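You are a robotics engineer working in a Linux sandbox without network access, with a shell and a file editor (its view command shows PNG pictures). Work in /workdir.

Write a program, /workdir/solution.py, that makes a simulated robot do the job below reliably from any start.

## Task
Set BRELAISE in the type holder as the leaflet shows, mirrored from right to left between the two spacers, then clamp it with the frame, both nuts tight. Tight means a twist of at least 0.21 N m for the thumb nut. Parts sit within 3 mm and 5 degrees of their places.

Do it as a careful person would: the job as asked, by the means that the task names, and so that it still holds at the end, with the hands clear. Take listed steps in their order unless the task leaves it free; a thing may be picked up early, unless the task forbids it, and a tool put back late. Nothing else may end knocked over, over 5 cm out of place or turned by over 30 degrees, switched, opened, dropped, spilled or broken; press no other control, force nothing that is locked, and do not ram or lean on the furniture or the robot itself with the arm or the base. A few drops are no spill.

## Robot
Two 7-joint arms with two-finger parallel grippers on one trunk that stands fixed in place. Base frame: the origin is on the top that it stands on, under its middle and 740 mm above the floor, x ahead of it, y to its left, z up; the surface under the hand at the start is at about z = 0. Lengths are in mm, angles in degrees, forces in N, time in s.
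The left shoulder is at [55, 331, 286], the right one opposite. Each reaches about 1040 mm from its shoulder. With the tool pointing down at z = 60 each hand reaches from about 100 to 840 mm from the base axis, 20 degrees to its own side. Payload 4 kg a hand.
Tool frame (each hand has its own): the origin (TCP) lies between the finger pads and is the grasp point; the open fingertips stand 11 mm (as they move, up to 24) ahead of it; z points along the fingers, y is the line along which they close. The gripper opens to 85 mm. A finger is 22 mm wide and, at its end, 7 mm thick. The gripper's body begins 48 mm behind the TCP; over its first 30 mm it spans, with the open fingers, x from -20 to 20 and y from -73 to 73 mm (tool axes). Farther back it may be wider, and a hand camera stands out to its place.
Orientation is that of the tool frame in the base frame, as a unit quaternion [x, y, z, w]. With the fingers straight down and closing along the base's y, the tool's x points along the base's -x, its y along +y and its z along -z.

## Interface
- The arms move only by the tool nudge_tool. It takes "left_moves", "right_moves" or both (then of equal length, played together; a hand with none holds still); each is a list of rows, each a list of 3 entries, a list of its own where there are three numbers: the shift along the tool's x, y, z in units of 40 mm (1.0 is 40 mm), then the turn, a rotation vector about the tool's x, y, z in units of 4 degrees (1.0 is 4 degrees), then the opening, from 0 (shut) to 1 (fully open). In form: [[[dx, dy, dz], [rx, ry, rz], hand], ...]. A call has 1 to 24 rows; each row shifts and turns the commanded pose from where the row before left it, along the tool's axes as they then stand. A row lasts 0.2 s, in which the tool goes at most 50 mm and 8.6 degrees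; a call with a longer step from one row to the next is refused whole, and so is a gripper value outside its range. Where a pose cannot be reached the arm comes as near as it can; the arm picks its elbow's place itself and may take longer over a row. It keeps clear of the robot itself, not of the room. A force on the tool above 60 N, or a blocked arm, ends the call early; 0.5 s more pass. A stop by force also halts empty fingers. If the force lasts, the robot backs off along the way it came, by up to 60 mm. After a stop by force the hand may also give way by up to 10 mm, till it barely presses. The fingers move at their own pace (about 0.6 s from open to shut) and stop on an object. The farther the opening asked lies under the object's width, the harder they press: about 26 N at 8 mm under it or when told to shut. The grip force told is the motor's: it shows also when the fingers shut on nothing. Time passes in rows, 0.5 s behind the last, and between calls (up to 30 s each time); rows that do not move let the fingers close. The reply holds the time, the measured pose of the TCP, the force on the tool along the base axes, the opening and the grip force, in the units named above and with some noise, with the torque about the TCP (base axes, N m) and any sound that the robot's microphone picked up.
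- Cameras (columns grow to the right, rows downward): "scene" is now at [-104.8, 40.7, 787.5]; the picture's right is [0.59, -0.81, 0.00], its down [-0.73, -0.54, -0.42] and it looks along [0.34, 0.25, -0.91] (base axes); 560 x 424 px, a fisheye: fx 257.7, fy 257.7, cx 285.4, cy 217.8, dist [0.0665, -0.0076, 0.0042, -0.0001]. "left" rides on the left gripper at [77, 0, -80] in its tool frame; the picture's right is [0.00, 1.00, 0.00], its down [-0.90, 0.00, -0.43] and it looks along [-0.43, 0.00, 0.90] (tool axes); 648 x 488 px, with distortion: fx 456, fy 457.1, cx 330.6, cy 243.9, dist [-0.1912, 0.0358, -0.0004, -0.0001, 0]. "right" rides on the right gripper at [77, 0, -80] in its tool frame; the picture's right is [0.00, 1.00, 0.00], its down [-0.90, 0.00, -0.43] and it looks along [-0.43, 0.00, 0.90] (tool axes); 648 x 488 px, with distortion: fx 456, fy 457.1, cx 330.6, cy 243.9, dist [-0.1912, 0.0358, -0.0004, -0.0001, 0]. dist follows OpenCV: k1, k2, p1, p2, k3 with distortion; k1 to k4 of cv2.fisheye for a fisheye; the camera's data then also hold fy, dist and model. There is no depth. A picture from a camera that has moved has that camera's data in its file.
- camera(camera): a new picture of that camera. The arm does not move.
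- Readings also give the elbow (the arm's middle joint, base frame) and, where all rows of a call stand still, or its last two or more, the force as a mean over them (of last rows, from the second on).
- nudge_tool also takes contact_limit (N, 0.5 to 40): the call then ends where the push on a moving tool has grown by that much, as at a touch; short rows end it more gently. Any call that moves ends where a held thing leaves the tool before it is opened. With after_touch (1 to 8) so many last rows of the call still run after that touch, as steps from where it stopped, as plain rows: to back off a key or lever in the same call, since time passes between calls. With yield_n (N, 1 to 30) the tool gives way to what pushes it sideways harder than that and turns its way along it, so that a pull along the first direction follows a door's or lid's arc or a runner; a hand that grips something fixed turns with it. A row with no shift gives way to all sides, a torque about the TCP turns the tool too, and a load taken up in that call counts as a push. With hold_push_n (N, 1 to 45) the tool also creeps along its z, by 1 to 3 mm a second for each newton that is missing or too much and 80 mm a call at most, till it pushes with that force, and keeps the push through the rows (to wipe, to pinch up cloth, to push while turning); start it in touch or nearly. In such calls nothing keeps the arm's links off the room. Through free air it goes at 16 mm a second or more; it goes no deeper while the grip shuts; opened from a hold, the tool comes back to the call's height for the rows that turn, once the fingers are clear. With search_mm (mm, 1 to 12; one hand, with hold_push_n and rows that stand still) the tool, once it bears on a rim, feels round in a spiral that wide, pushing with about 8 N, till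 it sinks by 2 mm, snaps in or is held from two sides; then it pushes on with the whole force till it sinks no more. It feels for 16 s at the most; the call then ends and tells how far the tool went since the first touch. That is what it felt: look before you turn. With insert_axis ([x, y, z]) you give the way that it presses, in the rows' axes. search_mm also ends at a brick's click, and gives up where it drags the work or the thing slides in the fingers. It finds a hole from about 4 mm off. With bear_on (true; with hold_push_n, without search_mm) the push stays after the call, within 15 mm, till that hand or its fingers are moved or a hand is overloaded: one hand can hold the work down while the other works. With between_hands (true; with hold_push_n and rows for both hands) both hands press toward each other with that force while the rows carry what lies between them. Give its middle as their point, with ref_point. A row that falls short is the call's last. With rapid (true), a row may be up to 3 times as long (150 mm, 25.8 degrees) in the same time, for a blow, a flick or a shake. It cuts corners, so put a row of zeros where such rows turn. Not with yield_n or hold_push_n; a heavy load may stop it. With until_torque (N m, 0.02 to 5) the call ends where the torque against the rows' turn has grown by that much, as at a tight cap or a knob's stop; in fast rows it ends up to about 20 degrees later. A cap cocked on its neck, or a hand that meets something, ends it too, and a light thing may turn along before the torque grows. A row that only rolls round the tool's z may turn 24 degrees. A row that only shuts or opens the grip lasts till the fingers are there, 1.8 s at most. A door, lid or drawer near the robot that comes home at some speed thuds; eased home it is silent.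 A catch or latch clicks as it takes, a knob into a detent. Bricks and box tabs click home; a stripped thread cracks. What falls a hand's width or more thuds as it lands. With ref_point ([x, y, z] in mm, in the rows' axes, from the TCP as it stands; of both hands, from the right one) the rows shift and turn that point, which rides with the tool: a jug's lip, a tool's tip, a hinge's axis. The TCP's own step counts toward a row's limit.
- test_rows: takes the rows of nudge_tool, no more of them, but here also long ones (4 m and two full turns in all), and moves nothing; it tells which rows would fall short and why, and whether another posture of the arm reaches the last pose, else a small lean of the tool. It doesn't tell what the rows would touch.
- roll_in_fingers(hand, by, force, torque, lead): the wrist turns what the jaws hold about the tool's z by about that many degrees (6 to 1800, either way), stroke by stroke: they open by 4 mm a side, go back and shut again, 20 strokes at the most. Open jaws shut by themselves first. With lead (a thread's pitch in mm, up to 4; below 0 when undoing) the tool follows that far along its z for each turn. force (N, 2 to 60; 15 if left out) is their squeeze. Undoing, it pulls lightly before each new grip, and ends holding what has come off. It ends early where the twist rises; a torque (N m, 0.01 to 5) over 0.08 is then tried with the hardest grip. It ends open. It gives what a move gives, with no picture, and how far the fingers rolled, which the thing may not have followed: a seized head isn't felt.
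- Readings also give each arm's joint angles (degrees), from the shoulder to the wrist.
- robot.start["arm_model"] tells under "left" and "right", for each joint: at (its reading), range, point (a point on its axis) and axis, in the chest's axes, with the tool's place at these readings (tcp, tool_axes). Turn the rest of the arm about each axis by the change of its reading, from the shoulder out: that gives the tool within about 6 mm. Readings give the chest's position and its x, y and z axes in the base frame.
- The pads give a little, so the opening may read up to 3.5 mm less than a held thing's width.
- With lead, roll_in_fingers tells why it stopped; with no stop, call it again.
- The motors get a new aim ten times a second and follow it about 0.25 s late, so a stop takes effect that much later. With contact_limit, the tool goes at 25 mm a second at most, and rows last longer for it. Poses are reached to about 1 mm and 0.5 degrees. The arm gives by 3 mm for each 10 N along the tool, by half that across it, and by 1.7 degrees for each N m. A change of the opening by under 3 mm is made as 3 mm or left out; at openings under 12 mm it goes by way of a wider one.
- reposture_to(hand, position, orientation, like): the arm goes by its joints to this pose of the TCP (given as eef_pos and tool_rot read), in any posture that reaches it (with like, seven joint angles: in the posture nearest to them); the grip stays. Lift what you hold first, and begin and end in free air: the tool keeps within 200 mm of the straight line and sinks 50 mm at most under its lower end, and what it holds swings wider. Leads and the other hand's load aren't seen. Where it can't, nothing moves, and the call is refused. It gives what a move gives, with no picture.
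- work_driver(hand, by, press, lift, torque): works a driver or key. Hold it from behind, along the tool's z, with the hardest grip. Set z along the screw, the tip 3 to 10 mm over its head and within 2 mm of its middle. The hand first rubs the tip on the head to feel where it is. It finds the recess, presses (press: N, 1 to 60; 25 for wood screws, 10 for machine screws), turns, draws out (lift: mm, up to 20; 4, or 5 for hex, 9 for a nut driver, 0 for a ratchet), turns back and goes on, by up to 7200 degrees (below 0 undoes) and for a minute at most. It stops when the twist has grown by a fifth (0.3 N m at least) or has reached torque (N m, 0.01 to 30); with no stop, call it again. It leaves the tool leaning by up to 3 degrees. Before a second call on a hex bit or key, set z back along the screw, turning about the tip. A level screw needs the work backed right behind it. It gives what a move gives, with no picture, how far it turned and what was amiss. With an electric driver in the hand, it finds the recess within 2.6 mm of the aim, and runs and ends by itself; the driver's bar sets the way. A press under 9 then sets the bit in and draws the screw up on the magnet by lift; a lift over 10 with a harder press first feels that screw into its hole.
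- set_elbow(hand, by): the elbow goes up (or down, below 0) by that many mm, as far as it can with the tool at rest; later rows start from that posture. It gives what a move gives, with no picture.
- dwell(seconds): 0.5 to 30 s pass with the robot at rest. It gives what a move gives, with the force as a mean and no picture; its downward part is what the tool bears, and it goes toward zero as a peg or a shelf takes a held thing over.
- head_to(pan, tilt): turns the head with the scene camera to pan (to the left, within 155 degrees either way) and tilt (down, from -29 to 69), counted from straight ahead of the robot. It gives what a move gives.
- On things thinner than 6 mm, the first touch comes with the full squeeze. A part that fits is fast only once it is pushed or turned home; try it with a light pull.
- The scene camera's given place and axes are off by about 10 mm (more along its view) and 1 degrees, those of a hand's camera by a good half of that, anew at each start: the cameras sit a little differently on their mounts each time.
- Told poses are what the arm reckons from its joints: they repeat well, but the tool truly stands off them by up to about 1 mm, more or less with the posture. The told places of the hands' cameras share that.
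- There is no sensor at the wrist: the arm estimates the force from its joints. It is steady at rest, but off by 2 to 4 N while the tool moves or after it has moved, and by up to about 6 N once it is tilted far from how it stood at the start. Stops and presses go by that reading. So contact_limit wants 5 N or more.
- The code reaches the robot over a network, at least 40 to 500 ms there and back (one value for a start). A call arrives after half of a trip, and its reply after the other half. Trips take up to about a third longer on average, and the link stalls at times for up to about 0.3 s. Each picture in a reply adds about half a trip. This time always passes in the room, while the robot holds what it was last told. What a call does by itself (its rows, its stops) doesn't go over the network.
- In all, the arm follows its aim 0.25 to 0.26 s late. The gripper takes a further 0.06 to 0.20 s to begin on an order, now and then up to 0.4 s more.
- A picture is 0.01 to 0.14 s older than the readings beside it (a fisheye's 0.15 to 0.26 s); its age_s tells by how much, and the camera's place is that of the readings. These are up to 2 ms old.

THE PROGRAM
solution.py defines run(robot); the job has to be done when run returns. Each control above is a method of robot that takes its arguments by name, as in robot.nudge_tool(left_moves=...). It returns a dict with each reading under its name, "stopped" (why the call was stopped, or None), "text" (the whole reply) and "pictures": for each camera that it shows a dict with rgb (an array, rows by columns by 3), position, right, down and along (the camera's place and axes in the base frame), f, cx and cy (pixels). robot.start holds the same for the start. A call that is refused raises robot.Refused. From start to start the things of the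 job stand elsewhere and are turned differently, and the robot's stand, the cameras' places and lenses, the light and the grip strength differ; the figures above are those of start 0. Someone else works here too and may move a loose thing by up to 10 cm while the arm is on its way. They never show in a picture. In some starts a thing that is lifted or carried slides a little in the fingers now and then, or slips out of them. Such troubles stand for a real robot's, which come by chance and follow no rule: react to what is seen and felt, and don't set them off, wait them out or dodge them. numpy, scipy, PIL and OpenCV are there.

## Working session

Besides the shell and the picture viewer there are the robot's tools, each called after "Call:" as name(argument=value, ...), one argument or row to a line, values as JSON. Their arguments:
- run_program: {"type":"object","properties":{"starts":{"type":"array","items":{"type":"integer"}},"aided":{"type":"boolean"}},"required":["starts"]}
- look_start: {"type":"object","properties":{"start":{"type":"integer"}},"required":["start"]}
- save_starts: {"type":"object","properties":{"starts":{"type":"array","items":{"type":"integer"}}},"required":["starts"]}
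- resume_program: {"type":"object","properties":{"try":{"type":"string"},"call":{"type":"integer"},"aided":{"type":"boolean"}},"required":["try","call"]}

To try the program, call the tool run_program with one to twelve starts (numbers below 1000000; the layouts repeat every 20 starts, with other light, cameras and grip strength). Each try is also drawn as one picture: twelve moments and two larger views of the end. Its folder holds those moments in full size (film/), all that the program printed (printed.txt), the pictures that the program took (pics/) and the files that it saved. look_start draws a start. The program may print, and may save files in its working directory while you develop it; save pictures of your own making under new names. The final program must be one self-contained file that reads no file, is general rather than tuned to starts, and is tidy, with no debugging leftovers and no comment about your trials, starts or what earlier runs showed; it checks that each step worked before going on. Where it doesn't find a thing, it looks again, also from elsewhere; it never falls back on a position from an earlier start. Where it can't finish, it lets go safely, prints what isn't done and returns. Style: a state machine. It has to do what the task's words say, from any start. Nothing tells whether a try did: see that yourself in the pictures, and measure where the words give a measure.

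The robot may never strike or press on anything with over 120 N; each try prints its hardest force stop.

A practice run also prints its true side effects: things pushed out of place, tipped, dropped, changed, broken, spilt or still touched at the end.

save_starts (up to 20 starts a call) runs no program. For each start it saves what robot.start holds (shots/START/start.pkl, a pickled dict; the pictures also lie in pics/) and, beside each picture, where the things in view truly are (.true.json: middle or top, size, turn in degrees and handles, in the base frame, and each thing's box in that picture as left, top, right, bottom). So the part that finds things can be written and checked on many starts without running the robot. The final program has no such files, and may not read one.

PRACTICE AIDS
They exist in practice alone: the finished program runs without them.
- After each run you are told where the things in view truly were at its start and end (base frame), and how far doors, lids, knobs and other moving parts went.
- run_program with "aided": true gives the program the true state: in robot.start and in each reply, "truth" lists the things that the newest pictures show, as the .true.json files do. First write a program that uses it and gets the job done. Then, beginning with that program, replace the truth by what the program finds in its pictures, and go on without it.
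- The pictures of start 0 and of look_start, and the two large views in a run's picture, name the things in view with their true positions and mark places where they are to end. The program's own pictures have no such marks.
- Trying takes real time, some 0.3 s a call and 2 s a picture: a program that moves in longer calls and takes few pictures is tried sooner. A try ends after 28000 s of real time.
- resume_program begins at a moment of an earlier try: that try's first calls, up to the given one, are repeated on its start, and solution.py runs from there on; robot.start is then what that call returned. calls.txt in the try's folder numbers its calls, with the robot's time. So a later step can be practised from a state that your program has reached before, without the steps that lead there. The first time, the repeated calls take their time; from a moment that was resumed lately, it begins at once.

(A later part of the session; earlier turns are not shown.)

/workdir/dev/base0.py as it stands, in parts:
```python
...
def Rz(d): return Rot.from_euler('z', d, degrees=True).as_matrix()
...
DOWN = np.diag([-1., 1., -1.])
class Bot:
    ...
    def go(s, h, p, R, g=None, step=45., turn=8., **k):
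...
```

View /tmp/a.png

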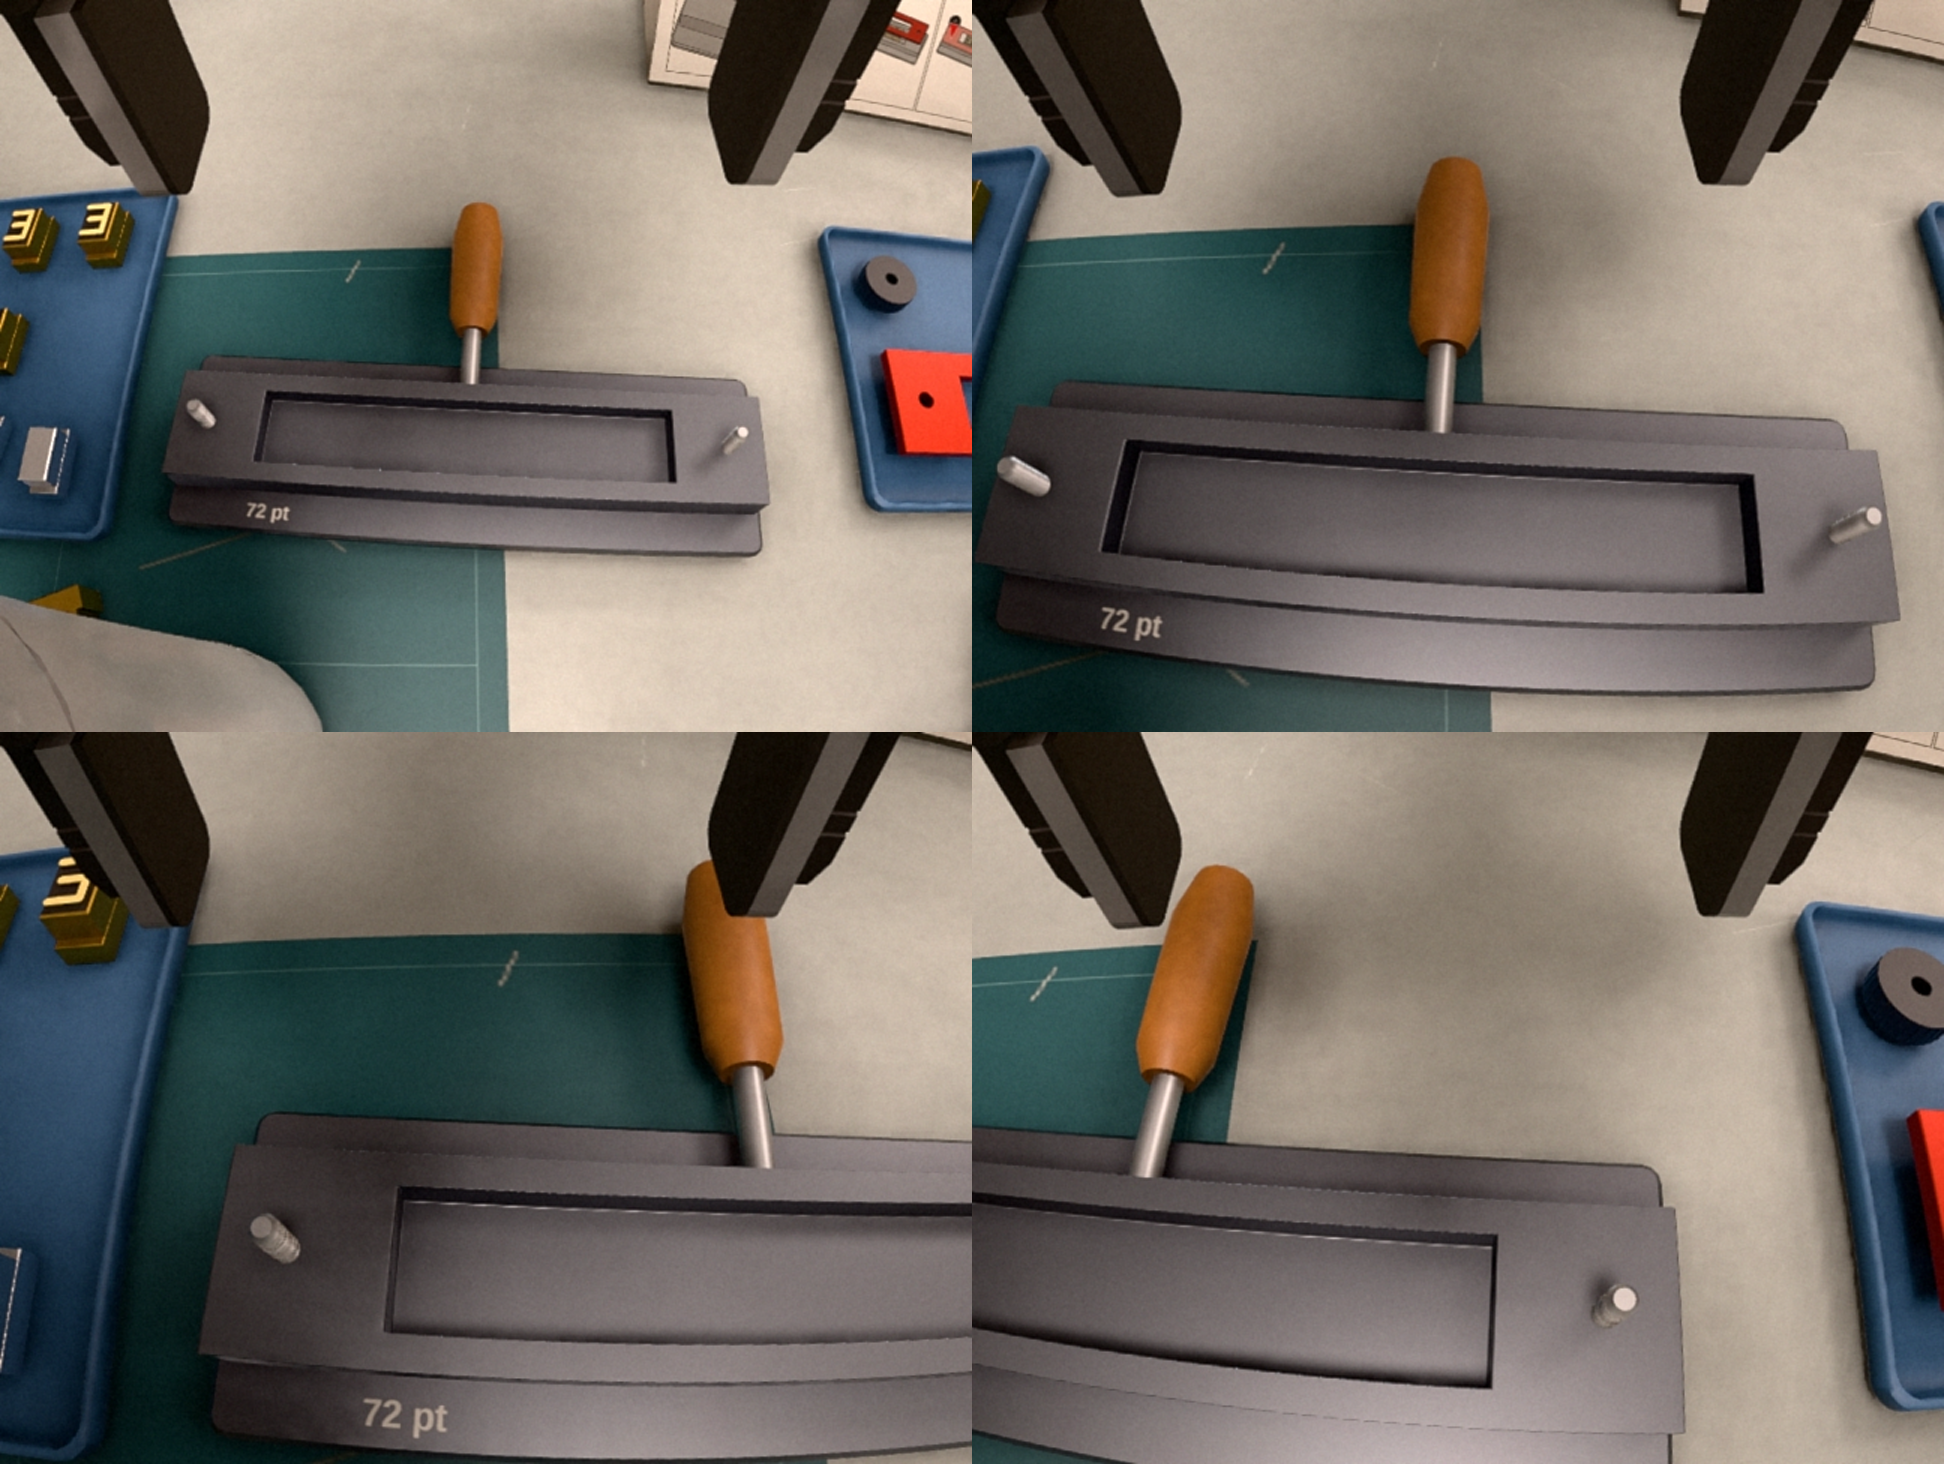

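View /tmp/b.png

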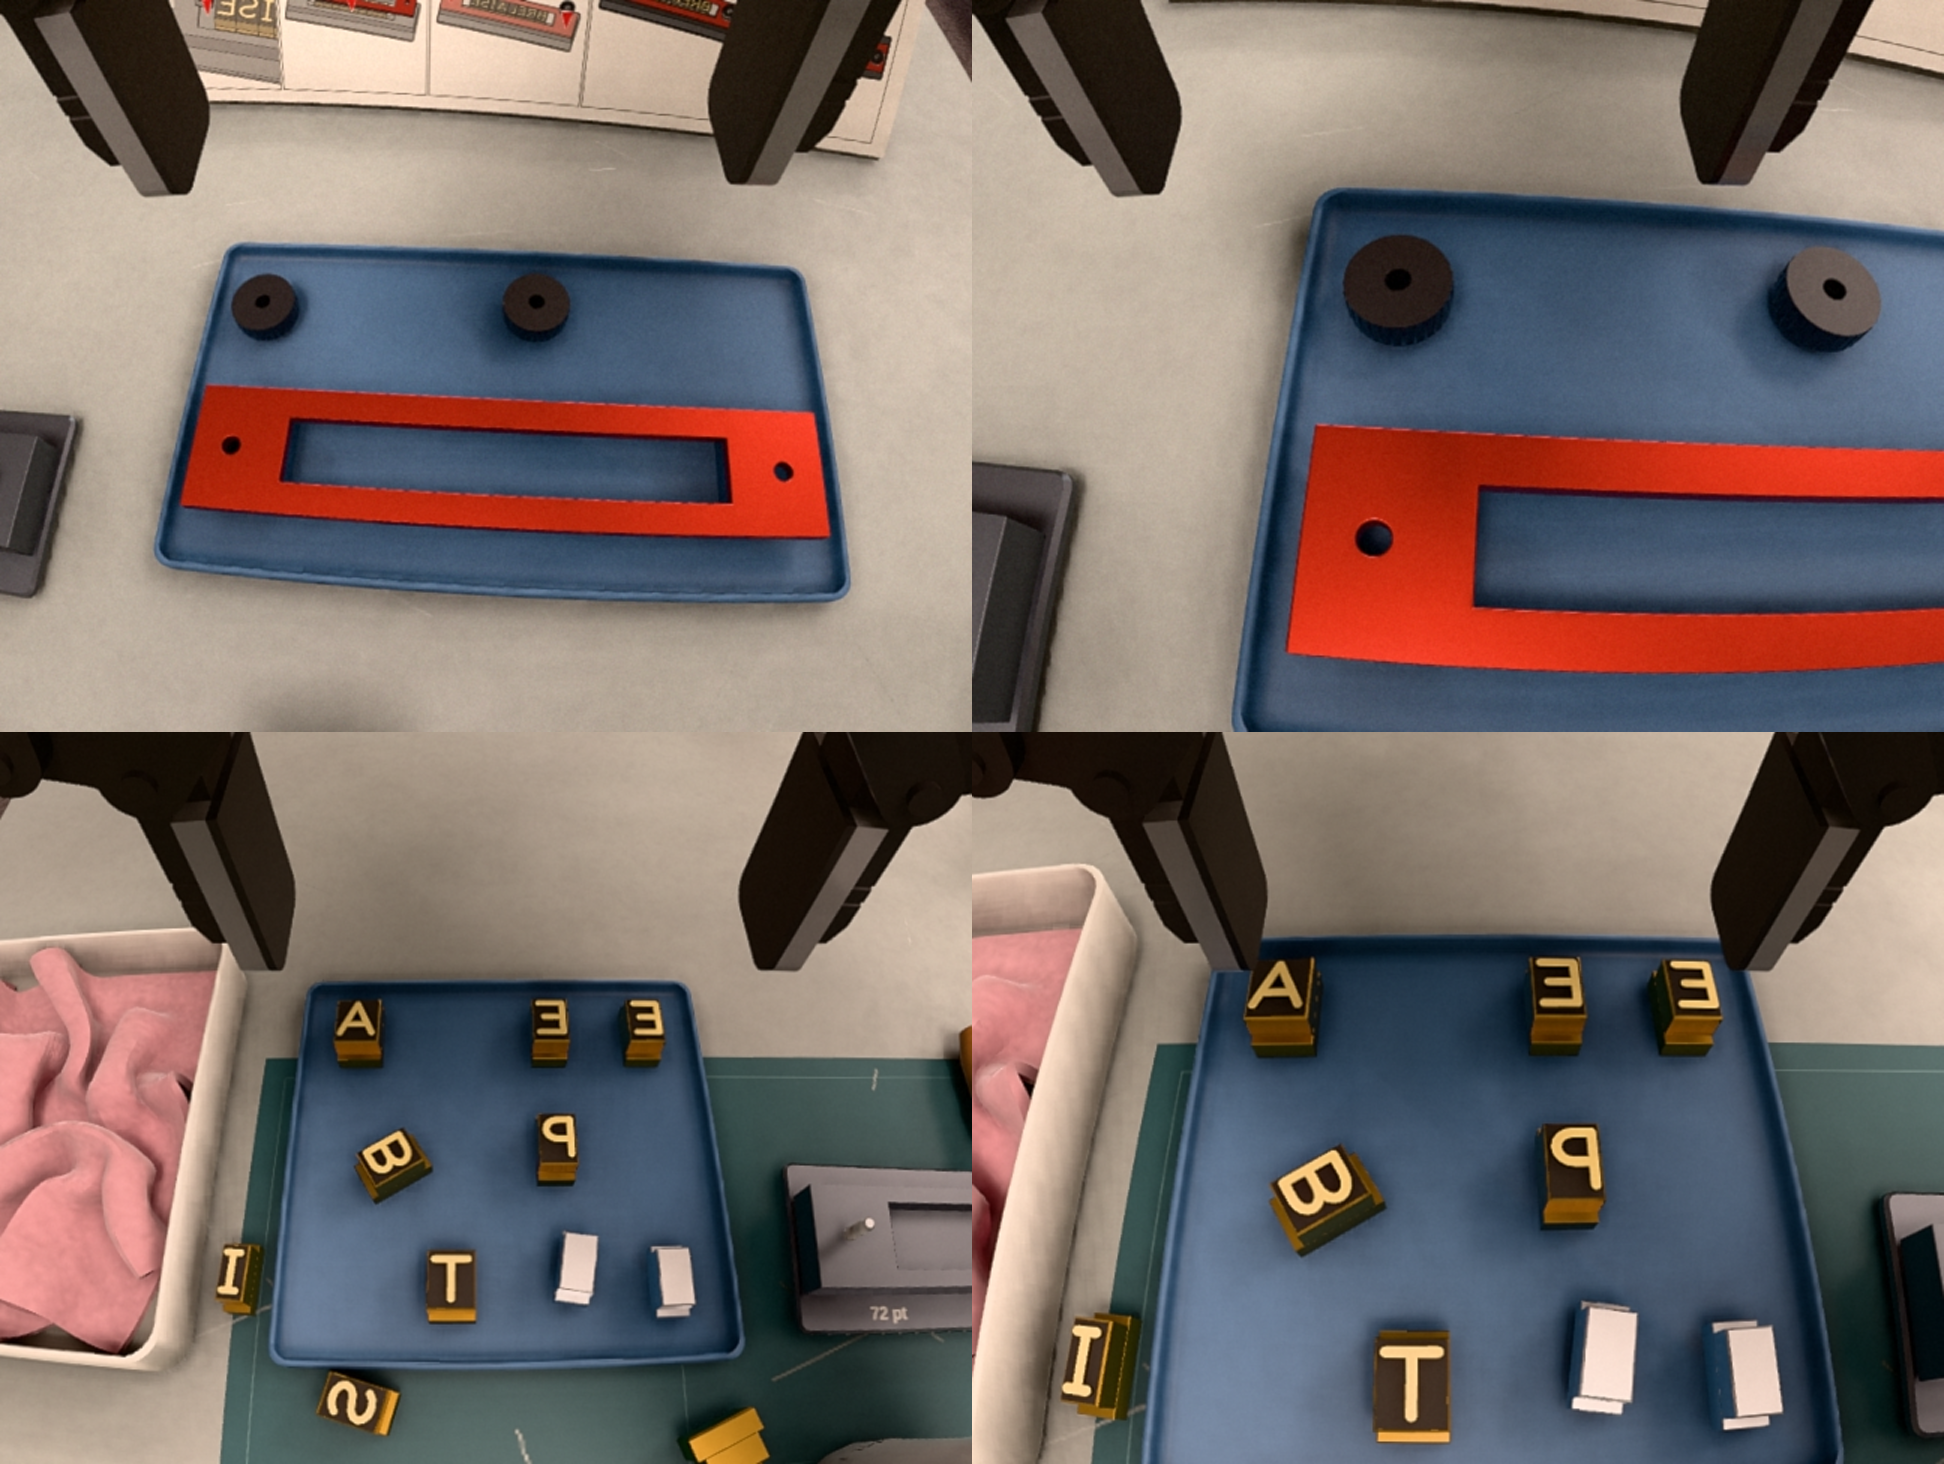

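```bash
cd /workdir
cat > dev/exp2.py <<'E'
def run(robot):
    import builtins
    b=Bot(robot)
    b.go('right',[350,0,300],DOWN); b.go('right',[300,0,150],DOWN)
    h='right'
    def small(d,rot=(0,0,0),n=1,extra=0):
        rows=[[[x/40/n for x in d],[x/4/n for x in rot],1.0]]*n+[[[0,0,0],[0,0,0],1.0]]*extra
        o=robot.nudge_tool(right_moves=rows); b.last=o
        print(d,rot,n,extra,'->',o['right_eef_pos'],o['right_tool_rot'],o['right_ft_force'],o['clock'])
    for i in range(3): small((0,0,0))
    for i in range(6): small((0,0.3,0))
    for i in range(6): small((0,-0.3,0))
    for i in range(4): small((0.5,0,0))
    for i in range(4): small((0,0,0.5))
    for i in range(3): small((0,0,10)); small((0,0,-10))
    for i in range(3): small((0,0,10),n=4,extra=2); small((0,0,-10),n=4,extra=2)
    for i in range(4): small((0,0,0),(0,0,0.5))
    o=robot.camera(camera='right'); print({k:v for k,v in o.items() if k!='pictures'})
    for tgt in [[110,390,20],[179,416,20],[189,338,50],[100,0,20],[60,0,20],[150,0,20],[192,-467,25],[263,-397,20]]:
        rows=b.rows('right',np.array(tgt,float),DOWN,step=1000)
        try:
            o=robot.test_rows(right_moves=rows); print(tgt,o)
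        except Exception as e: print('EXC',e)
    rows=b.rows('right',np.array([300,0,150.]),Rz(120)@DOWN,step=1000,turn=30)
    print(robot.test_rows(right_moves=rows))
    rows=b.rows('right',np.array([300,0,150.]),Rz(-120)@DOWN,step=1000,turn=30)
    print(robot.test_rows(right_moves=rows))
    print([m for m in dir(robot) if not m.startswith('_')])
E
cat dev/base0.py dev/exp2.py > solution.py
```

```text
(no output)
```

Call:
run_program(
  starts=[0],
)

```text
start 0: the program ran to its end; ended at 46 s after 52 calls; force stops 0; side effects: none; picture: runs/004_start0/film.png
truly, at the start (base frame, mm): type holder middle [225.0, 228.0, 22.0], turned -94.0 degrees; letter b block middle [232.0, 535.0, 16.0], turned 32.0 degrees; letter e block middle [301.0, 462.0, 16.0], turned -90.0 degrees; letter l block middle [1.0, 401.0, 12.0], turned 125.0 degrees; letter a block middle [301.0, 554.0, 16.0], turned -90.0 degrees; letter i block middle [181.0, 600.0, 12.0], turned -93.0 degrees; letter s block middle [131.0, 546.0, 12.0], turned 164.0 degrees; letter e block middle [301.0, 416.0, 16.0], turned -90.0 degrees; blank spacer middle [186.0, 456.0, 14.0], turned -99.0 degrees; clamp frame middle [190.0, -82.0, 19.0], turned -94.0 degrees; thumb nut middle [264.0, 19.0, 12.0], turned 53.0 degrees; thumb nut middle [261.0, -98.0, 12.0], turned -94.0 degrees; foil type leaflet middle [482.0, -101.0, 133.0], turned -97.0 degrees; face cloth middle [246.0, 716.0, 18.0], its own corners [[344.0, 804.0, 16.0], [155.0, 805.0, 7.0], [146.0, 653.0, 7.0], [344.0, 626.0, 11.0]], 39% lying open; face cloth tray middle [245.0, 715.0, 20.0], turned -90.0 degrees; letter t block middle [179.0, 508.0, 16.0], turned -90.0 degrees
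truly, at the end (base frame, mm): type holder middle [225.0, 228.0, 22.0], turned -94.0 degrees; letter b block middle [232.0, 535.0, 16.0], turned 32.0 degrees; letter e block middle [301.0, 462.0, 16.0], turned -90.0 degrees; letter l block middle [1.0, 401.0, 12.0], turned 125.0 degrees; letter a block middle [301.0, 554.0, 16.0], turned -90.0 degrees; letter i block middle [181.0, 600.0, 12.0], turned -93.0 degrees; letter s block middle [131.0, 546.0, 12.0], turned 164.0 degrees; letter e block middle [301.0, 416.0, 16.0], turned -90.0 degrees; blank spacer middle [186.0, 456.0, 14.0], turned -99.0 degrees; clamp frame middle [190.0, -82.0, 19.0], turned -94.0 degrees; thumb nut middle [264.0, 19.0, 12.0], turned 53.0 degrees; thumb nut middle [261.0, -98.0, 12.0], turned -94.0 degrees; type clamp tray middle [218.0, -84.0, 8.0], turned -94.0 degrees; foil type leaflet middle [482.0, -101.0, 133.0], turned -97.0 degrees; face cloth middle [246.0, 716.0, 18.0], its own corners [[344.0, 804.0, 16.0], [155.0, 805.0, 7.0], [146.0, 653.0, 7.0], [344.0, 626.0, 11.0]], 39% lying open; face cloth tray middle [245.0, 715.0, 20.0], turned -90.0 degrees
uld fall short: row 1 (row 1: the arm would meet the robot's body; short by 10.0 mm and 0.0 degrees; no clear posture reaches the last pose from here; it does with the tool turned by [-11.0, 11.0, 0.0] degrees about the base axes)", 'right hand would fall short': "row 1 (row 1: the arm would meet the robot's body; short by 10.0 mm and 0.0 degrees; no clear posture reaches the last pose from here; it does with the tool turned by [-11.0, 11.0, 0.0] degrees about the base axes)", 'pictures': {}}
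[60, 0, 20] {'stopped': None, 'text': "right hand would fall short: row 1 (row 1: the arm would meet the robot's body; short by 50.0 mm and 0.0 degrees; no clear posture reaches the last pose from here; it does with the tool turned by [-30.0, 0.0, 0.0] degrees about the base axes)", 'right hand would fall short': "row 1 (row 1: the arm would meet the robot's body; short by 50.0 mm and 0.0 degrees; no clear posture reaches the last pose from here; it does with the tool turned by [-30.0, 0.0, 0.0] degrees about the base axes)", 'pictures': {}}
[150, 0, 20] {'stopped': None, 'text': 'every row is in reach', 'every row is in reach': '', 'pictures': {}}
[192, -467, 25] {'stopped': None, 'text': 'right hand would fall short: row 1 (row 1: joint 4 at its end (1 is at the shoulder); short by 256.0 mm and 1.0 degrees; no clear posture reaches the last pose from here; it does with the tool turned by [0.0, 15.0, 0.0] degrees about the base axes)', 'right hand would fall short': 'row 1 (row 1: joint 4 at its end (1 is at the shoulder); short by 256.0 mm and 1.0 degrees; no clear posture reaches the last pose from here; it does with the tool turned by [0.0, 15.0, 0.0] degrees about the base axes)', 'pictures': {}}
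[263, -397, 20] {'stopped': None, 'text': 'right hand would fall short: row 1 (row 1: joint 4 at its end (1 is at the shoulder); short by 117.0 mm and 0.0 degrees; no clear posture reaches the last pose from here; it does with the tool turned by [-11.0, 11.0, 0.0] degrees about the base axes)', 'right hand would fall short': 'row 1 (row 1: joint 4 at its end (1 is at the shoulder); short by 117.0 mm and 0.0 degrees; no clear posture reaches the last pose from here; it does with the tool turned by [-11.0, 11.0, 0.0] degrees about the base axes)', 'pictures': {}}
{'stopped': None, 'text': 'every row is in reach', 'every row is in reach': '', 'pictures': {}}
{'stopped': None, 'text': 'every row is in reach', 'every row is in reach': '', 'pictures': {}}
['Refused', 'start']
```

```bash
cd /workdir; cat runs/004_start0/printed.txt | cut -c1-700
```

```text
nudge_tool {} stopped None clock 2.0 pics [] dt 1.37
   -> right [350.6   0.7 300.1] err [0.6 0.7 0.1] rot err [0. 0. 0.] F [0.9, 0.6, -0.2] w 85.1 J [46.8, 18.7, -2.4, 85.0, 0.8, 76.2, 130.7]
nudge_tool {} stopped None clock 3.4 pics [] dt 0.99
   -> right [299.5  -0.3 149.8] err [-0.5 -0.3 -0.2] rot err [ 0.  -0.1  0. ] F [1.0, 1.1, -0.7] w 85.1 J [51.9, 24.4, -2.6, 107.5, 1.5, 48.1, 124.7]
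(0, 0, 0) (0, 0, 0) 1 0 -> [300.2, -0.2, 149.8] [0.0, 1.0, 0.0, 0.0] [0.8, 1.1, -2.5] 4.3
(0, 0, 0) (0, 0, 0) 1 0 -> [300.1, -0.2, 149.9] [0.0, 1.0, 0.0, 0.0] [0.6, 1.1, -2.5] 5.1
(0, 0, 0) (0, 0, 0) 1 0 -> [300.2, -0.2, 149.8] [0.0, 1.0, 0.0, 0.0] [0.8, 1.2, -2.5] 6.2
(0, 0.3, 0) (0, 0, 0) 1 0 -> [299.3, -0.6, 149.7] [0.0, 1.0, 0.0, 0.0] [0.1, 0.5, -1.3] 7.8
(0, 0.3, 0) (0, 0, 0) 1 0 -> [299.4, -0.6, 149.7] [0.0, 1.0, 0.0, 0.0] [0.1, 0.4, -1.3] 8.7
(0, 0.3, 0) (0, 0, 0) 1 0 -> [298.5, 0.3, 149.6] [0.0, 1.0, 0.0, 0.0] [-0.1, -0.6, -1.0] 9.5
(0, 0.3, 0) (0, 0, 0) 1 0 -> [298.6, 0.2, 149.5] [0.0, 1.0, 0.0, 0.0] [-0.2, -0.8, -1.1] 10.3
(0, 0.3, 0) (0, 0, 0) 1 0 -> [299.2, 0.6, 149.9] [0.0, 1.0, 0.0, 0.0] [-0.4, -0.8, -0.4] 11.2
(0, 0.3, 0) (0, 0, 0) 1 0 -> [299.2, 0.6, 149.9] [0.0, 1.0, 0.0, 0.0] [-0.4, -0.9, -0.4] 12.1
(0, -0.3, 0) (0, 0, 0) 1 0 -> [299.2, 0.6, 149.9] [0.0, 1.0, 0.0, 0.0] [-0.4, -0.8, -0.5] 12.9
(0, -0.3, 0) (0, 0, 0) 1 0 -> [299.2, 0.6, 149.9] [0.0, 1.0, 0.0, 0.0] [-0.4, -0.8, -0.4] 13.8
(0, -0.3, 0) (0, 0, 0) 1 0 -> [299.2, 0.6, 149.9] [0.0, 1.0, 0.0, 0.0] [-0.4, -0.8, -0.4] 14.7
(0, -0.3, 0) (0, 0, 0) 1 0 -> [299.2, 0.6, 149.9] [0.0, 1.0, 0.0, 0.0] [-0.5, -0.8, -0.5] 15.5
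(0, -0.3, 0) (0, 0, 0) 1 0 -> [299.8, -0.3, 149.9] [0.0, 1.0, 0.0, 0.0] [-0.5, -0.4, -0.6] 16.4
(0, -0.3, 0) (0, 0, 0) 1 0 -> [298.8, -0.7, 149.9] [0.0, 1.0, 0.001, 0.0] [-0.2, -0.6, 0.5] 17.2
(0.5, 0, 0) (0, 0, 0) 1 0 -> [298.9, -0.8, 149.9] [0.0, 1.0, 0.0, 0.0] [-0.3, -0.5, 0.6] 18.1
(0.5, 0, 0) (0, 0, 0) 1 0 -> [298.9, -0.8, 149.9] [0.0, 1.0, 0.0, 0.0] [-0.3, -0.6, 0.4] 18.9
(0.5, 0, 0) (0, 0, 0) 1 0 -> [297.6, -0.4, 149.8] [0.0, 1.0, 0.0, 0.0] [-0.3, 0.7, -0.6] 19.8
(0.5, 0, 0) (0, 0, 0) 1 0 -> [297.7, -0.4, 149.8] [0.0, 1.0, 0.0, 0.0] [-0.3, 0.6, -0.5] 20.6
(0, 0, 0.5) (0, 0, 0) 1 0 -> [297.7, -0.5, 149.7] [0.0, 1.0, 0.0, 0.0] [-0.3, 0.6, -0.5] 21.5
(0, 0, 0.5) (0, 0, 0) 1 0 -> [297.6, -0.5, 148.6] [0.0, 1.0, 0.0, 0.0] [0.2, 1.4, -2.2] 22.4
(0, 0, 0.5) (0, 0, 0) 1 0 -> [297.7, -0.4, 148.8] [0.0, 1.0, 0.0, 0.0] [0.3, 1.5, -2.2] 23.2
(0, 0, 0.5) (0, 0, 0) 1 0 -> [297.9, -0.6, 147.6] [0.0, 1.0, 0.0, 0.0] [0.2, 1.3, -3.0] 24.1
(0, 0, 10) (0, 0, 0) 1 0 -> [296.9, -0.8, 137.9] [0.0, 1.0, 0.0, 0.0] [0.7, 0.7, -0.9] 24.9
(0, 0, -10) (0, 0, 0) 1 0 -> [296.9, -0.6, 148.7] [0.0, 1.0, 0.001, 0.001] [0.9, 2.5, -1.5] 25.7
(0, 0, 10) (0, 0, 0) 1 0 -> [297.2, -0.7, 137.9] [0.0, 1.0, 0.0, 0.0] [1.1, 0.3, 0.2] 26.6
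(0, 0, -10) (0, 0, 0) 1 0 -> [297.2, -0.8, 148.2] [0.0, 1.0, 0.001, 0.001] [0.0, 0.1, -1.0] 27.4
(0, 0, 10) (0, 0, 0) 1 0 -> [297.4, -0.5, 137.9] [0.0, 1.0, 0.0, 0.0] [0.5, 0.9, 0.0] 28.3
(0, 0, -10) (0, 0, 0) 1 0 -> [297.3, -0.8, 148.2] [0.0, 1.0, 0.001, 0.0] [0.4, 1.2, -1.3] 29.1
(0, 0, 10) (0, 0, 0) 4 2 -> [297.2, -0.7, 138.3] [0.0, 1.0, 0.0, 0.0] [-0.7, 0.5, -0.9] 31.0
(0, 0, -10) (0, 0, 0) 4 2 -> [297.3, -0.6, 148.3] [0.0, 1.0, 0.0, 0.0] [1.3, -0.1, -0.3] 32.9
(0, 0, 10) (0, 0, 0) 4 2 -> [297.2, -0.8, 138.0] [0.0, 1.0, 0.0, 0.0] [1.0, -0.7, -0.4] 34.8
(0, 0, -10) (0, 0, 0) 4 2 -> [297.0, -0.6, 148.5] [0.0, 1.0, 0.001, 0.0] [-0.1, 0.3, 1.0] 36.6
(0, 0, 10) (0, 0, 0) 4 2 -> [297.3, -0.7, 138.1] [0.0, 1.0, 0.0, 0.0] [0.3, 0.7, -0.3] 38.5
(0, 0, -10) (0, 0, 0) 4 2 -> [297.0, -0.5, 147.8] [0.0, 1.0, 0.001, 0.0] [0.7, 0.0, -1.8] 40.3
(0, 0, 0) (0, 0, 0.5) 1 0 -> [297.0, -0.6, 147.5] [0.005, 1.0, 0.0, 0.0] [0.7, 0.9, -0.4] 41.2
(0, 0, 0) (0, 0, 0.5) 1 0 -> [297.0, -0.6, 147.6] [0.009, 1.0, 0.0, 0.0] [0.7, 0.6, -0.6] 42.0
(0, 0, 0) (0, 0, 0.5) 1 0 -> [297.0, -0.6, 147.5] [0.013, 1.0, 0.0, 0.0] [0.4, 1.1, -1.3] 42.9
(0, 0, 0) (0, 0, 0.5) 1 0 -> [297.0, -0.6, 147.5] [0.017, 1.0, 0.0, 0.0] [0.4, 0.6, -0.7] 43.7
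{'stopped': None, 'text': 'taken', 'taken': ''}
[110, 390, 20] {'stopped': None, 'text': 'right hand would fall short: row 1 (row 1: the arm would meet the other arm; short by 159.0 mm and 1.0 degrees; no clear posture reaches the last pose from here)', 'right hand would fall short': 'row 1 (row 1: the arm would meet the other arm; short by 159.0 mm and 1.0 degrees; no clear posture reaches the last pose from here)', 'pictures': {}}
[179, 416, 20] {'stopped': None, 'text': "right hand would fall short: row 1 (row 1: the arm would meet the robot's body; short by 126.0 mm and 0.0 degrees; no clear posture reaches the last pose from here; it does with the tool turned by [21.0, 21.0, 0.0] degrees about the base axes)", 'right hand would fall short': "row 1 (row 1: the arm would meet the robot's body; short by 126.0 mm and 0.0 degrees; no clear posture reaches the last pose from here; it does with the tool turned by [21.0, 21.0, 0.0] degrees about the base axes)", 'pictures': {}}
[189, 338, 50] {'stopped': None, 'text': "right hand would fall short: row 1 (row 1: the arm would meet the robot's body; short by 55.0 mm and 0.0 degrees; no clear posture reaches the last pose from here; it does with the tool turned by [21.0, 21.0, 0.0] degrees about the base axes)", 'right hand would fall short': "row 1 (row 1: the arm would meet the robot's body; short by 55.0 mm and 0.0 degrees; no clear posture reaches the last pose from here; it does with the tool turned by [21.0, 21.0, 0.0] degrees about the base axes)", 'pictures': {}}
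[100, 0, 20] {'stopped': None, 'text': "right hand would fall short: row 1 (row 1: the arm would meet the robot's body; short by 10.0 mm and 0.0 degrees; no clear posture reaches the last pose from here; it does with the tool turned by [-11.0, 11.0, 0.0] degrees about the base axes)", 'right hand would fall short': "row 1 (row 1: the arm would meet the robot's body; short by 10.0 mm and 0.0 degrees; no clear posture reaches the last pose from here; it does with the tool turned by [-11.0, 11.0, 0.0] degrees about the base axes)", 'pictures': {}}
[60, 0, 20] {'stopped': None, 'text': "right hand would fall short: row 1 (row 1: the arm would meet the robot's body; short by 50.0 mm and 0.0 degrees; no clear posture reaches the last pose from here; it does with the tool turned by [-30.0, 0.0, 0.0] degrees about the base axes)", 'right hand would fall short': "row 1 (row 1: the arm would meet the robot's body; short by 50.0 mm and 0.0 degrees; no clear posture reaches the last pose from here; it does with the tool turned by [-30.0, 0.0, 0.0] degrees about the base axes)", 'pictures': {}}
[150, 0, 20] {'stopped': None, 'text': 'every row is in reach', 'every row is in reach': '', 'pictures': {}}
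[192, -467, 25] {'stopped': None, 'text': 'right hand would fall short: row 1 (row 1: joint 4 at its end (1 is at the shoulder); short by 256.0 mm and 1.0 degrees; no clear posture reaches the last pose from here; it does with the tool turned by [0.0, 15.0, 0.0] degrees about the base axes)', 'right hand would fall short': 'row 1 (row 1: joint 4 at its end (1 is at the shoulder); short by 256.0 mm and 1.0 degrees; no clear posture reaches the last pose from here; it does with the tool turned by [0.0, 15.0, 0.0] degrees about the base axes)', 'pictures': {}}
[263, -397, 20] {'stopped': None, 'text': 'right hand would fall short: row 1 (row 1: joint 4 at its end (1 is at the shoulder); short by 117.0 mm and 0.0 degrees; no clear posture reaches the last pose from here; it does with the tool turned by [-11.0, 11.0, 0.0] degrees about the base axes)', 'right hand would fall short': 'row 1 (row 1: joint 4 at its end (1 is at the shoulder); short by 117.0 mm and 0.0 degrees; no clear posture reaches the last pose from here; it does with the tool turned by [-11.0, 11.0, 0.0] degrees about the base axes)', 'pictures': {}}
{'stopped': None, 'text': 'every row is in reach', 'every row is in reach': '', 'pictures': {}}
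{'stopped': None, 'text': 'every row is in reach', 'every row is in reach': '', 'pictures': {}}
['Refused', 'start']
```

```bash
cd /workdir; cat > dev/base0.py <<'E'
import numpy as np, cv2, pickle, time
from scipy.spatial.transform import Rotation as Rot

def Rz(d): return Rot.from_euler('z', d, degrees=True).as_matrix()
def Ry(d): return Rot.from_euler('y', d, degrees=True).as_matrix()
def Rx(d): return Rot.from_euler('x', d, degrees=True).as_matrix()
DOWN = np.diag([-1., 1., -1.])
LOG=open('log.txt','w')
def P(*a): print(*a,file=LOG,flush=True)

class Bot:
    def __init__(s, robot):
        s.r = robot; s.last = robot.start; s.n = 0
        s.grip = {h: min(1.0, robot.start[h+'_gripper_width']/85) for h in ('left','right')}
        s.cmd={h:s.pose(h) for h in ('left','right')}
    def pose(s, h):
        return np.array(s.last[h+'_eef_pos'], float), Rot.from_quat(s.last[h+'_tool_rot']).as_matrix()
    def call(s, name, **k):
        out = getattr(s.r, name)(**k)
        if 'left_eef_pos' in out: s.last = out
        if out.get('stopped'): P(name,'STOPPED',out['stopped'])
        return out
    def rows(s, h, p1, R1, g=None, step=45., turn=8., start=None):
        p0, R0 = start if start is not None else s.cmd[h]
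        g = s.grip[h] if g is None else g
        rv = Rot.from_matrix(R0.T @ R1).as_rotvec(degrees=True)
        n = max(1, int(np.ceil(max(np.linalg.norm(p1-p0)/step, np.linalg.norm(rv)/turn))))
        out = []; R = R0
        for i in range(n):
            out.append([list(map(float, R.T @ (p1-p0)/n/40)), list(map(float, rv/n/4)), float(g)])
            R = R @ Rot.from_rotvec(rv/n, degrees=True).as_matrix()
        return out
    def go(s, h, p, R, g=None, step=45., turn=8., still=0, **k):
        p = np.array(p, float)
        rows = s.rows(h, p, R, g, step, turn)
        if g is not None: s.grip[h] = g
        rows+=[[[0,0,0],[0,0,0],float(s.grip[h])]]*still
        for i in range(0, len(rows), 24):
            out = s.call('nudge_tool', **{h+'_moves': rows[i:i+24]}, **k)
            if out['stopped']: break
        q, Q = s.pose(h)
        s.cmd[h]=(q,Q) if out['stopped'] or np.linalg.norm(q-p)>6 else (p,R)
        extra=[l for l in out['text'].split('\n') if not any(l.startswith(x) for x in ('left_','right_','chest','head','clock','left joints','right joints'))]
        P('   ->', h, q, 'err', np.round(q-p,1), 'rot err', np.round(Rot.from_matrix(Q @ R.T).as_rotvec(degrees=True),1), 'F', out[h+'_ft_force'], 'w', out[h+'_gripper_width'], out[h+'_gripper_force'], 'J', out[h+'_joint angles'],'t',out['clock'],extra)
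        return out
    def pic(s, cam, tag=''):
        out = s.r.camera(camera=cam)
        p = dict(out['pictures'][cam]); p['truth']=out.get('truth')
        p['reading']={k:v for k,v in s.last.items() if k not in ('pictures','text','arm_model','truth')}
        s.n += 1
        pickle.dump(p, open(f'p{s.n:03d}_{cam}_{tag}.pkl','wb'))
        return p
def look(b,h,target,dist,R,tag,g=None):
    along = R@np.array([-0.43,0,0.9028]); cam = np.array(target)-along*dist
    p = cam - R@np.array([77,0,-80.])
    b.go(h,p,R,g=g,still=2); return b.pic(h,tag)
E
cat > dev/exp3.py <<'E'
def run(robot):
    b=Bot(robot)
    b.go('left',[442,608,320],DOWN)
    h='right'
    b.go(h,[350,60,200],DOWN)
    b.go(h,[440,200,60],DOWN)
    for g in (1,0.6,0.45,0.35,0.28,0.2,0,0.35,1):
        b.go(h,[440,200,60],DOWN,g=g,still=5); b.pic(h,'fing%d'%(g*100))
    b.go(h,[350,100,200],DOWN)
    C=np.array([215,60,15.])
    for yaw,tilt,roll,d,off in [(0,0,0,300,(20,0)),(0,-20,0,260,(60,60)),(0,10,0,220,(0,-60)),(30,0,15,260,(30,50)),(60,0,0,280,(30,50)),(90,0,0,230,(0,30)),(90,20,0,200,(0,-80)),(120,15,-15,260,(0,20)),(150,0,0,280,(0,0)),(180,10,0,230,(0,-30)),(180,20,0,180,(0,60)),(90,0,0,300,(0,0)),(0,0,0,300,(40,0)),(-45,0,0,260,(20,0)),(-90,0,0,230,(0,-30)),(-90,20,0,180,(0,60)),(-90,-15,0,260,(30,120))]:
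        look(b,h,C+[off[0],off[1],0],d,Rz(yaw)@Ry(tilt)@Rx(roll)@DOWN,'ba')
    b.go(h,[300,0,220],Rz(-90)@DOWN)
    b.go(h,[300,-150,250],DOWN)
    for yaw,tilt,t,d in [(0,0,(230,-200,20),260),(-40,0,(230,-200,20),220),(-90,0,(230,-230,20),260),(40,0,(230,-180,20),230),(0,10,(220,-150,20),170)]:
        look(b,h,t,d,Rz(yaw)@Ry(tilt)@DOWN,'ba')
    b.go(h,[300,-200,320],DOWN)
    b.go(h,[300,-400,350],DOWN)
    h='left'
    b.go(h,[440,200,200],DOWN)
    for g in (1,0.6,0.45,0.35,0.28,0.2,0,0.35,1):
        b.go(h,[440,200,60],DOWN,g=g,still=5); b.pic(h,'fing%d'%(g*100))
    b.go(h,[350,100,200],DOWN)
    for yaw,tilt,roll,d,off in [(0,0,0,300,(20,0)),(0,-20,0,260,(60,60)),(0,10,0,220,(0,-60)),(-30,0,15,260,(30,50)),(-60,0,0,280,(30,50)),(-90,0,0,230,(0,0)),(-90,20,0,200,(0,-80)),(-120,15,-15,260,(0,20)),(-150,0,0,280,(0,0)),(-180,10,0,230,(0,-30)),(-180,20,0,180,(60,160)),(-90,0,0,300,(0,0)),(0,0,0,300,(40,0)),(45,0,0,260,(20,0)),(90,0,0,230,(0,-80)),(90,20,0,180,(0,-60)),(90,-15,0,260,(30,120))]:
        look(b,h,C+[off[0],off[1],0],d,Rz(yaw)@Ry(tilt)@Rx(roll)@DOWN,'ba')
    b.go(h,[300,200,220],DOWN)
    for yaw,tilt,t,d in [(0,0,(240,290,20),260),(0,20,(260,290,20),190),(-90,10,(250,270,20),200),(-150,-10,(230,290,20),220),(-90,0,(230,290,20),260),(0,0,(240,290,20),260),(70,0,(240,290,20),230)]:
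        look(b,h,t,d,Rz(yaw)@Ry(tilt)@DOWN,'ba')
E
cat dev/base0.py dev/exp3.py > solution.py
```

```text
(no output)
```

Call:
run_program(
  starts=[3],
  aided=true,
)

```text
start 3: the program ran to its end; ended at 173 s after 139 calls; force stops 0; side effects: none; picture: runs/005_start3/film.png
truly, at the start (base frame, mm): type holder middle [234.0, 25.0, 22.0], turned -90.0 degrees; letter b block middle [288.0, 314.0, 16.0], turned -89.0 degrees; letter r block middle [229.0, 221.0, 16.0], turned -89.0 degrees; letter e block middle [267.0, 174.0, 12.0], turned 81.0 degrees; letter l block middle [227.0, 313.0, 16.0], turned -89.0 degrees; letter a block middle [287.0, 360.0, 16.0], turned -89.0 degrees; letter i block middle [226.0, 359.0, 16.0], turned -89.0 degrees; letter s block middle [165.0, 357.0, 16.0], turned -89.0 degrees; letter e block middle [290.0, 222.0, 16.0], turned -89.0 degrees; blank spacer middle [167.0, 265.0, 14.0], turned -89.0 degrees; blank spacer middle [168.0, 219.0, 14.0], turned -89.0 degrees; clamp frame middle [192.0, -267.0, 19.0], turned -90.0 degrees; thumb nut middle [263.0, -197.0, 12.0], turned -90.0 degrees; thumb nut middle [263.0, -277.0, 12.0], turned -90.0 degrees; face cloth middle [246.0, 516.0, 18.0], its own corners [[344.0, 604.0, 16.0], [155.0, 605.0, 7.0], [146.0, 453.0, 7.0], [344.0, 426.0, 11.0]], 39% lying open; face cloth tray middle [245.0, 515.0, 20.0], turned -90.0 degrees
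truly, at the end (base frame, mm): type holder middle [234.0, 25.0, 22.0], turned -90.0 degrees; letter b block middle [288.0, 314.0, 16.0], turned -89.0 degrees; letter r block middle [229.0, 221.0, 16.0], turned -89.0 degrees; letter e block middle [267.0, 174.0, 12.0], turned 81.0 degrees; letter l block middle [227.0, 313.0, 16.0], turned -89.0 degrees; letter a block middle [287.0, 360.0, 16.0], turned -89.0 degrees; letter i block middle [226.0, 359.0, 16.0], turned -89.0 degrees; letter s block middle [165.0, 357.0, 16.0], turned -89.0 degrees; letter e block middle [290.0, 222.0, 16.0], turned -89.0 degrees; blank spacer middle [167.0, 265.0, 14.0], turned -89.0 degrees; blank spacer middle [168.0, 219.0, 14.0], turned -89.0 degrees; clamp frame middle [192.0, -267.0, 19.0], turned -90.0 degrees; thumb nut middle [263.0, -197.0, 12.0], turned -90.0 degrees; thumb nut middle [263.0, -277.0, 12.0], turned -90.0 degrees; letter p block middle [228.0, 267.0, 16.0], turned -89.0 degrees; letter t block middle [166.0, 311.0, 16.0], turned -89.0 degrees
```

```bash
cd /workdir; cat runs/005_start3/log.txt | awk 'length>0' | grep -v "\[\]$" | cut -c1-400 | head; grep -c . runs/005_start3/log.txt; grep -o "err \[[^]]*\] rot" runs/005_start3/log.txt | tr -d '\n' | sed 's/err//g;s/rot//g'; grep -o "w [0-9.]* [0-9.-]*" runs/005_start3/log.txt | uniq | head -30 | tr '\n' ';'
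```

```text
   -> right [219.8  49.4 179. ] err [-32.8  11.1  -8.8] rot err [  0.1  -9.3 -12.4] F [-0.8, 2.0, -0.1] w 85.3 0.1 J [33.5, 78.7, -114.0, 105.4, 77.0, 117.4, 175.2] t 45.3 ['right hand out of reach, approached as far as the arm can: row 3 (row 3: joint 6, 7 at its end (1 is at the shoulder); short by 3.0 mm and 1.0 degrees)']
   -> right [218.5  49.2 178.7] err [ 4.1 19.2 34.2] rot err [  6.2   0.2 -41.3] F [0.0, 2.2, -0.4] w 85.3 0.1 J [33.7, 78.5, -113.8, 105.6, 76.9, 117.4, 175.3] t 46.4 ['right hand out of reach, approached as far as the arm can: row 1 (row 1: joint 6, 7 at its end (1 is at the shoulder); short by 6.0 mm and 7.0 degrees)']
   -> right [217.7  49.7 177.3] err [ 30.5 -70.3  84.6] rot err [  9.7   9.7 -40.2] F [-0.3, 2.3, -0.2] w 85.3 0.1 J [33.8, 78.7, -113.7, 105.7, 77.0, 117.2, 175.6] t 47.5 ['right hand out of reach, approached as far as the arm can: row 1 (row 1: joint 6, 7 at its end (1 is at the shoulder); short by 18.0 mm and 7.0 degrees)']
   -> left [253.3  77.1 204.2] err [70.3 17.1 -1.6] rot err [ 0.  -0.2  0. ] F [-0.7, -0.3, -0.3] w 85.3 0.2 J [115.1, 43.4, 103.1, 119.4, -43.3, 77.1, -175.6] t 114.7 ["left hand out of reach, approached as far as the arm can: row 3 (row 3: the arm would meet the robot's body; short by 30.0 mm and 0.0 degrees)"]
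   -> left [253.3  77.1 204.1] err [ 63.9 -42.9  55.6] rot err [ 0. 20.  0.] F [-0.8, -0.4, -0.5] w 85.3 0.0 J [114.9, 43.3, 102.9, 119.3, -43.3, 77.2, -175.5] t 115.7 ["left hand out of reach, approached as far as the arm can: row 1 (row 1: the arm would meet the robot's body; short by 32.0 mm and 7.0 degrees)"]
   -> left [252.   74.4 201.7] err [33.7 74.4 66.8] rot err [  0. -10.   0.] F [-1.0, -0.2, 0.3] w 85.3 0.1 J [115.0, 43.7, 102.6, 119.3, -43.7, 77.1, -175.8] t 116.8 ["left hand out of reach, approached as far as the arm can: row 1 (row 1: the arm would meet the robot's body; short by 33.0 mm and 3.0 degrees)"]
   -> left [252.1  74.4 201.7] err [ 57.3 -18.3  37.2] rot err [-14.7   3.9  29.8] F [-1.0, -0.2, 0.1] w 85.3 0.1 J [115.0, 43.7, 102.6, 119.3, -43.8, 77.1, -175.8] t 117.9 ["left hand out of reach, approached as far as the arm can: row 1 (row 1: the arm would meet the robot's body; short by 14.0 mm and 7.0 degrees)"]
   -> left [235.9 152.4 112.4] err [-11.3 -67.6  19.7] rot err [0.2 3.8 0. ] F [0.3, -0.5, -0.8] w 85.3 0.0 J [5.5, 40.8, -85.9, 144.9, 70.9, 62.3, -143.7] t 137.6 ['left hand out of reach, approached as far as the arm can: row 4 (row 4: joint 4 at its end (1 is at the shoulder); short by 31.0 mm and 2.0 degrees)']
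   -> left [204.4  64.3 205.1] err [ 1.4  4.3 -0.7] rot err [-0.1  0.2 -7.5] F [-1.3, -0.9, -0.3] w 85.3 0.0 J [125.7, 43.1, 106.0, 121.6, -42.5, 77.4, -175.2] t 148.9 ["left hand out of reach, approached as far as the arm can: row 12 (row 12: the arm would meet the robot's body; short by 4.0 mm and 7.0 degrees)"]
   -> left [204.1  64.6 204.8] err [-6.3 29.2 35.1] rot err [ -0.2   0.2 -52.5] F [-1.3, -0.7, -0.5] w 85.3 0.1 J [125.8, 43.1, 106.0, 121.7, -42.5, 77.3, -175.3] t 149.9 ["left hand out of reach, approached as far as the arm can: row 1 (row 1: the arm would meet the robot's body; short by 7.0 mm and 8.0 degrees)"]
75
 [0.7 0.6 0.5]  [ 0.2  0.  -0.9]  [ 0.   0.4 -0.4]  [ 0.5  0.2 -0.1]  [ 0.5  0.2 -0.2]  [ 0.5  0.2 -0.2]  [ 0.5  0.2 -0.2]  [ 0.5  0.2 -0.2]  [ 0.5  0.2 -0.2]  [ 0.5  0.2 -0.2]  [ 0.5  0.2 -0.2]  [ 0.5  0.2 -0.3]  [-0.4 -0.4 -0.8]  [ 0.1 -0.1 -0.1]  [-0.2  0.1  0.2]  [-0.3  0.4  0.3]  [-0.3  0.3  0. ]  [0.6 0.4 0. ]  [-0.1  0.3 -0.2]  [ 0.1 -0.2 -0.1]  [-0.4  0.3  0.3]  [-32.8  11.1  -8.8]  [ 4.1 19.2 34.2]  [ 30.5 -70.3  84.6]  [-0.4  0.  -0. ]  [ 0.2 -0.6 -0.2]  [ 0.2 -0.4  0.5]  [ 0.3 -0.9  0.6]  [ 0.1 -0.4  0.5]  [ 0.2 -0.5  0.6]  [-0.5 -1.5  0.6]  [-0.9 -0.7  0.4]  [-0.9 -0.8 -0. ]  [-0.7 -0.4 -0.1]  [-1.4 -0.1  0.6]  [-1.3 -0.1  0.7]  [-0.7  0.   0.2]  [-1.  -0.9  0.1]  [-1.9 -0.7  1. ]  [-0.3 -0.5 -0.2]  [0.2 0.1 0.5]  [0.2 0.2 0.4]  [0.2 0.2 0.4]  [0.2 0.2 0.4]  [0.2 0.2 0.4]  [0.2 0.2 0.4]  [0.2 0.2 0.4]  [0.2 0.2 0.4]  [0.2 0.2 0.4]  [-0.5  0.1  0.7]  [70.3 17.1 -1.6]  [ 63.9 -42.9  55.6]  [33.7 74.4 66.8]  [ 57.3 -18.3  37.2]  [ 0.3 -0.1  0.4]  [-0.1  0.5  0.7]  [-0.2  0.5  0.3]  [0.2 0.8 0.5]  [-0.3  0.2  0.4]  [-0.4  0.5 -0.1]  [-11.3 -67.6  19.7]  [ 0.4 -0.1 -0. ]  [ 1.4  4.3 -0.7]  [-6.3 29.2 35.1]  [-10.9 106.4  62.3]  [-10.9  36.8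 112.2]  [-40.9 -41.7  49.5]  [-0.1  0.8  0.4]  [ 19.4 -19.2  10.3]  [ 0.   0.1 -0.7]  [-0.4  0.6 -0.3]  [ 0.2  0.  -0.3]  [0.2 1.  0.5]  [ 4.   5.3 -0.2]  [-23.   25.3  26.6] w 85.3 0.1;w 85.3 0.0;w 51.3 0.0;w 38.4 0.1;w 30.3 0.1;w 24.5 0.0;w 17.3 0.0;w 0.0 24.3;w 29.9 0.0;w 85.3 0.0;w 85.3 0.1;w 85.3 0.0;w 85.3 0.1;w 85.3 0.0;w 85.3 0.2;w 85.3 0.0;w 85.3 0.1;w 3 ;w 85.3 0.1;w 1 ;w 85.3 0.1;w 1 ;w 85.3 0.2;w 85.3 0.0;w 85.3 0.1;w 85.3 0.0;w 85.3 0.1;w 85.3 0.0;w 85.3 0.1;w 85.3 0.0;
```

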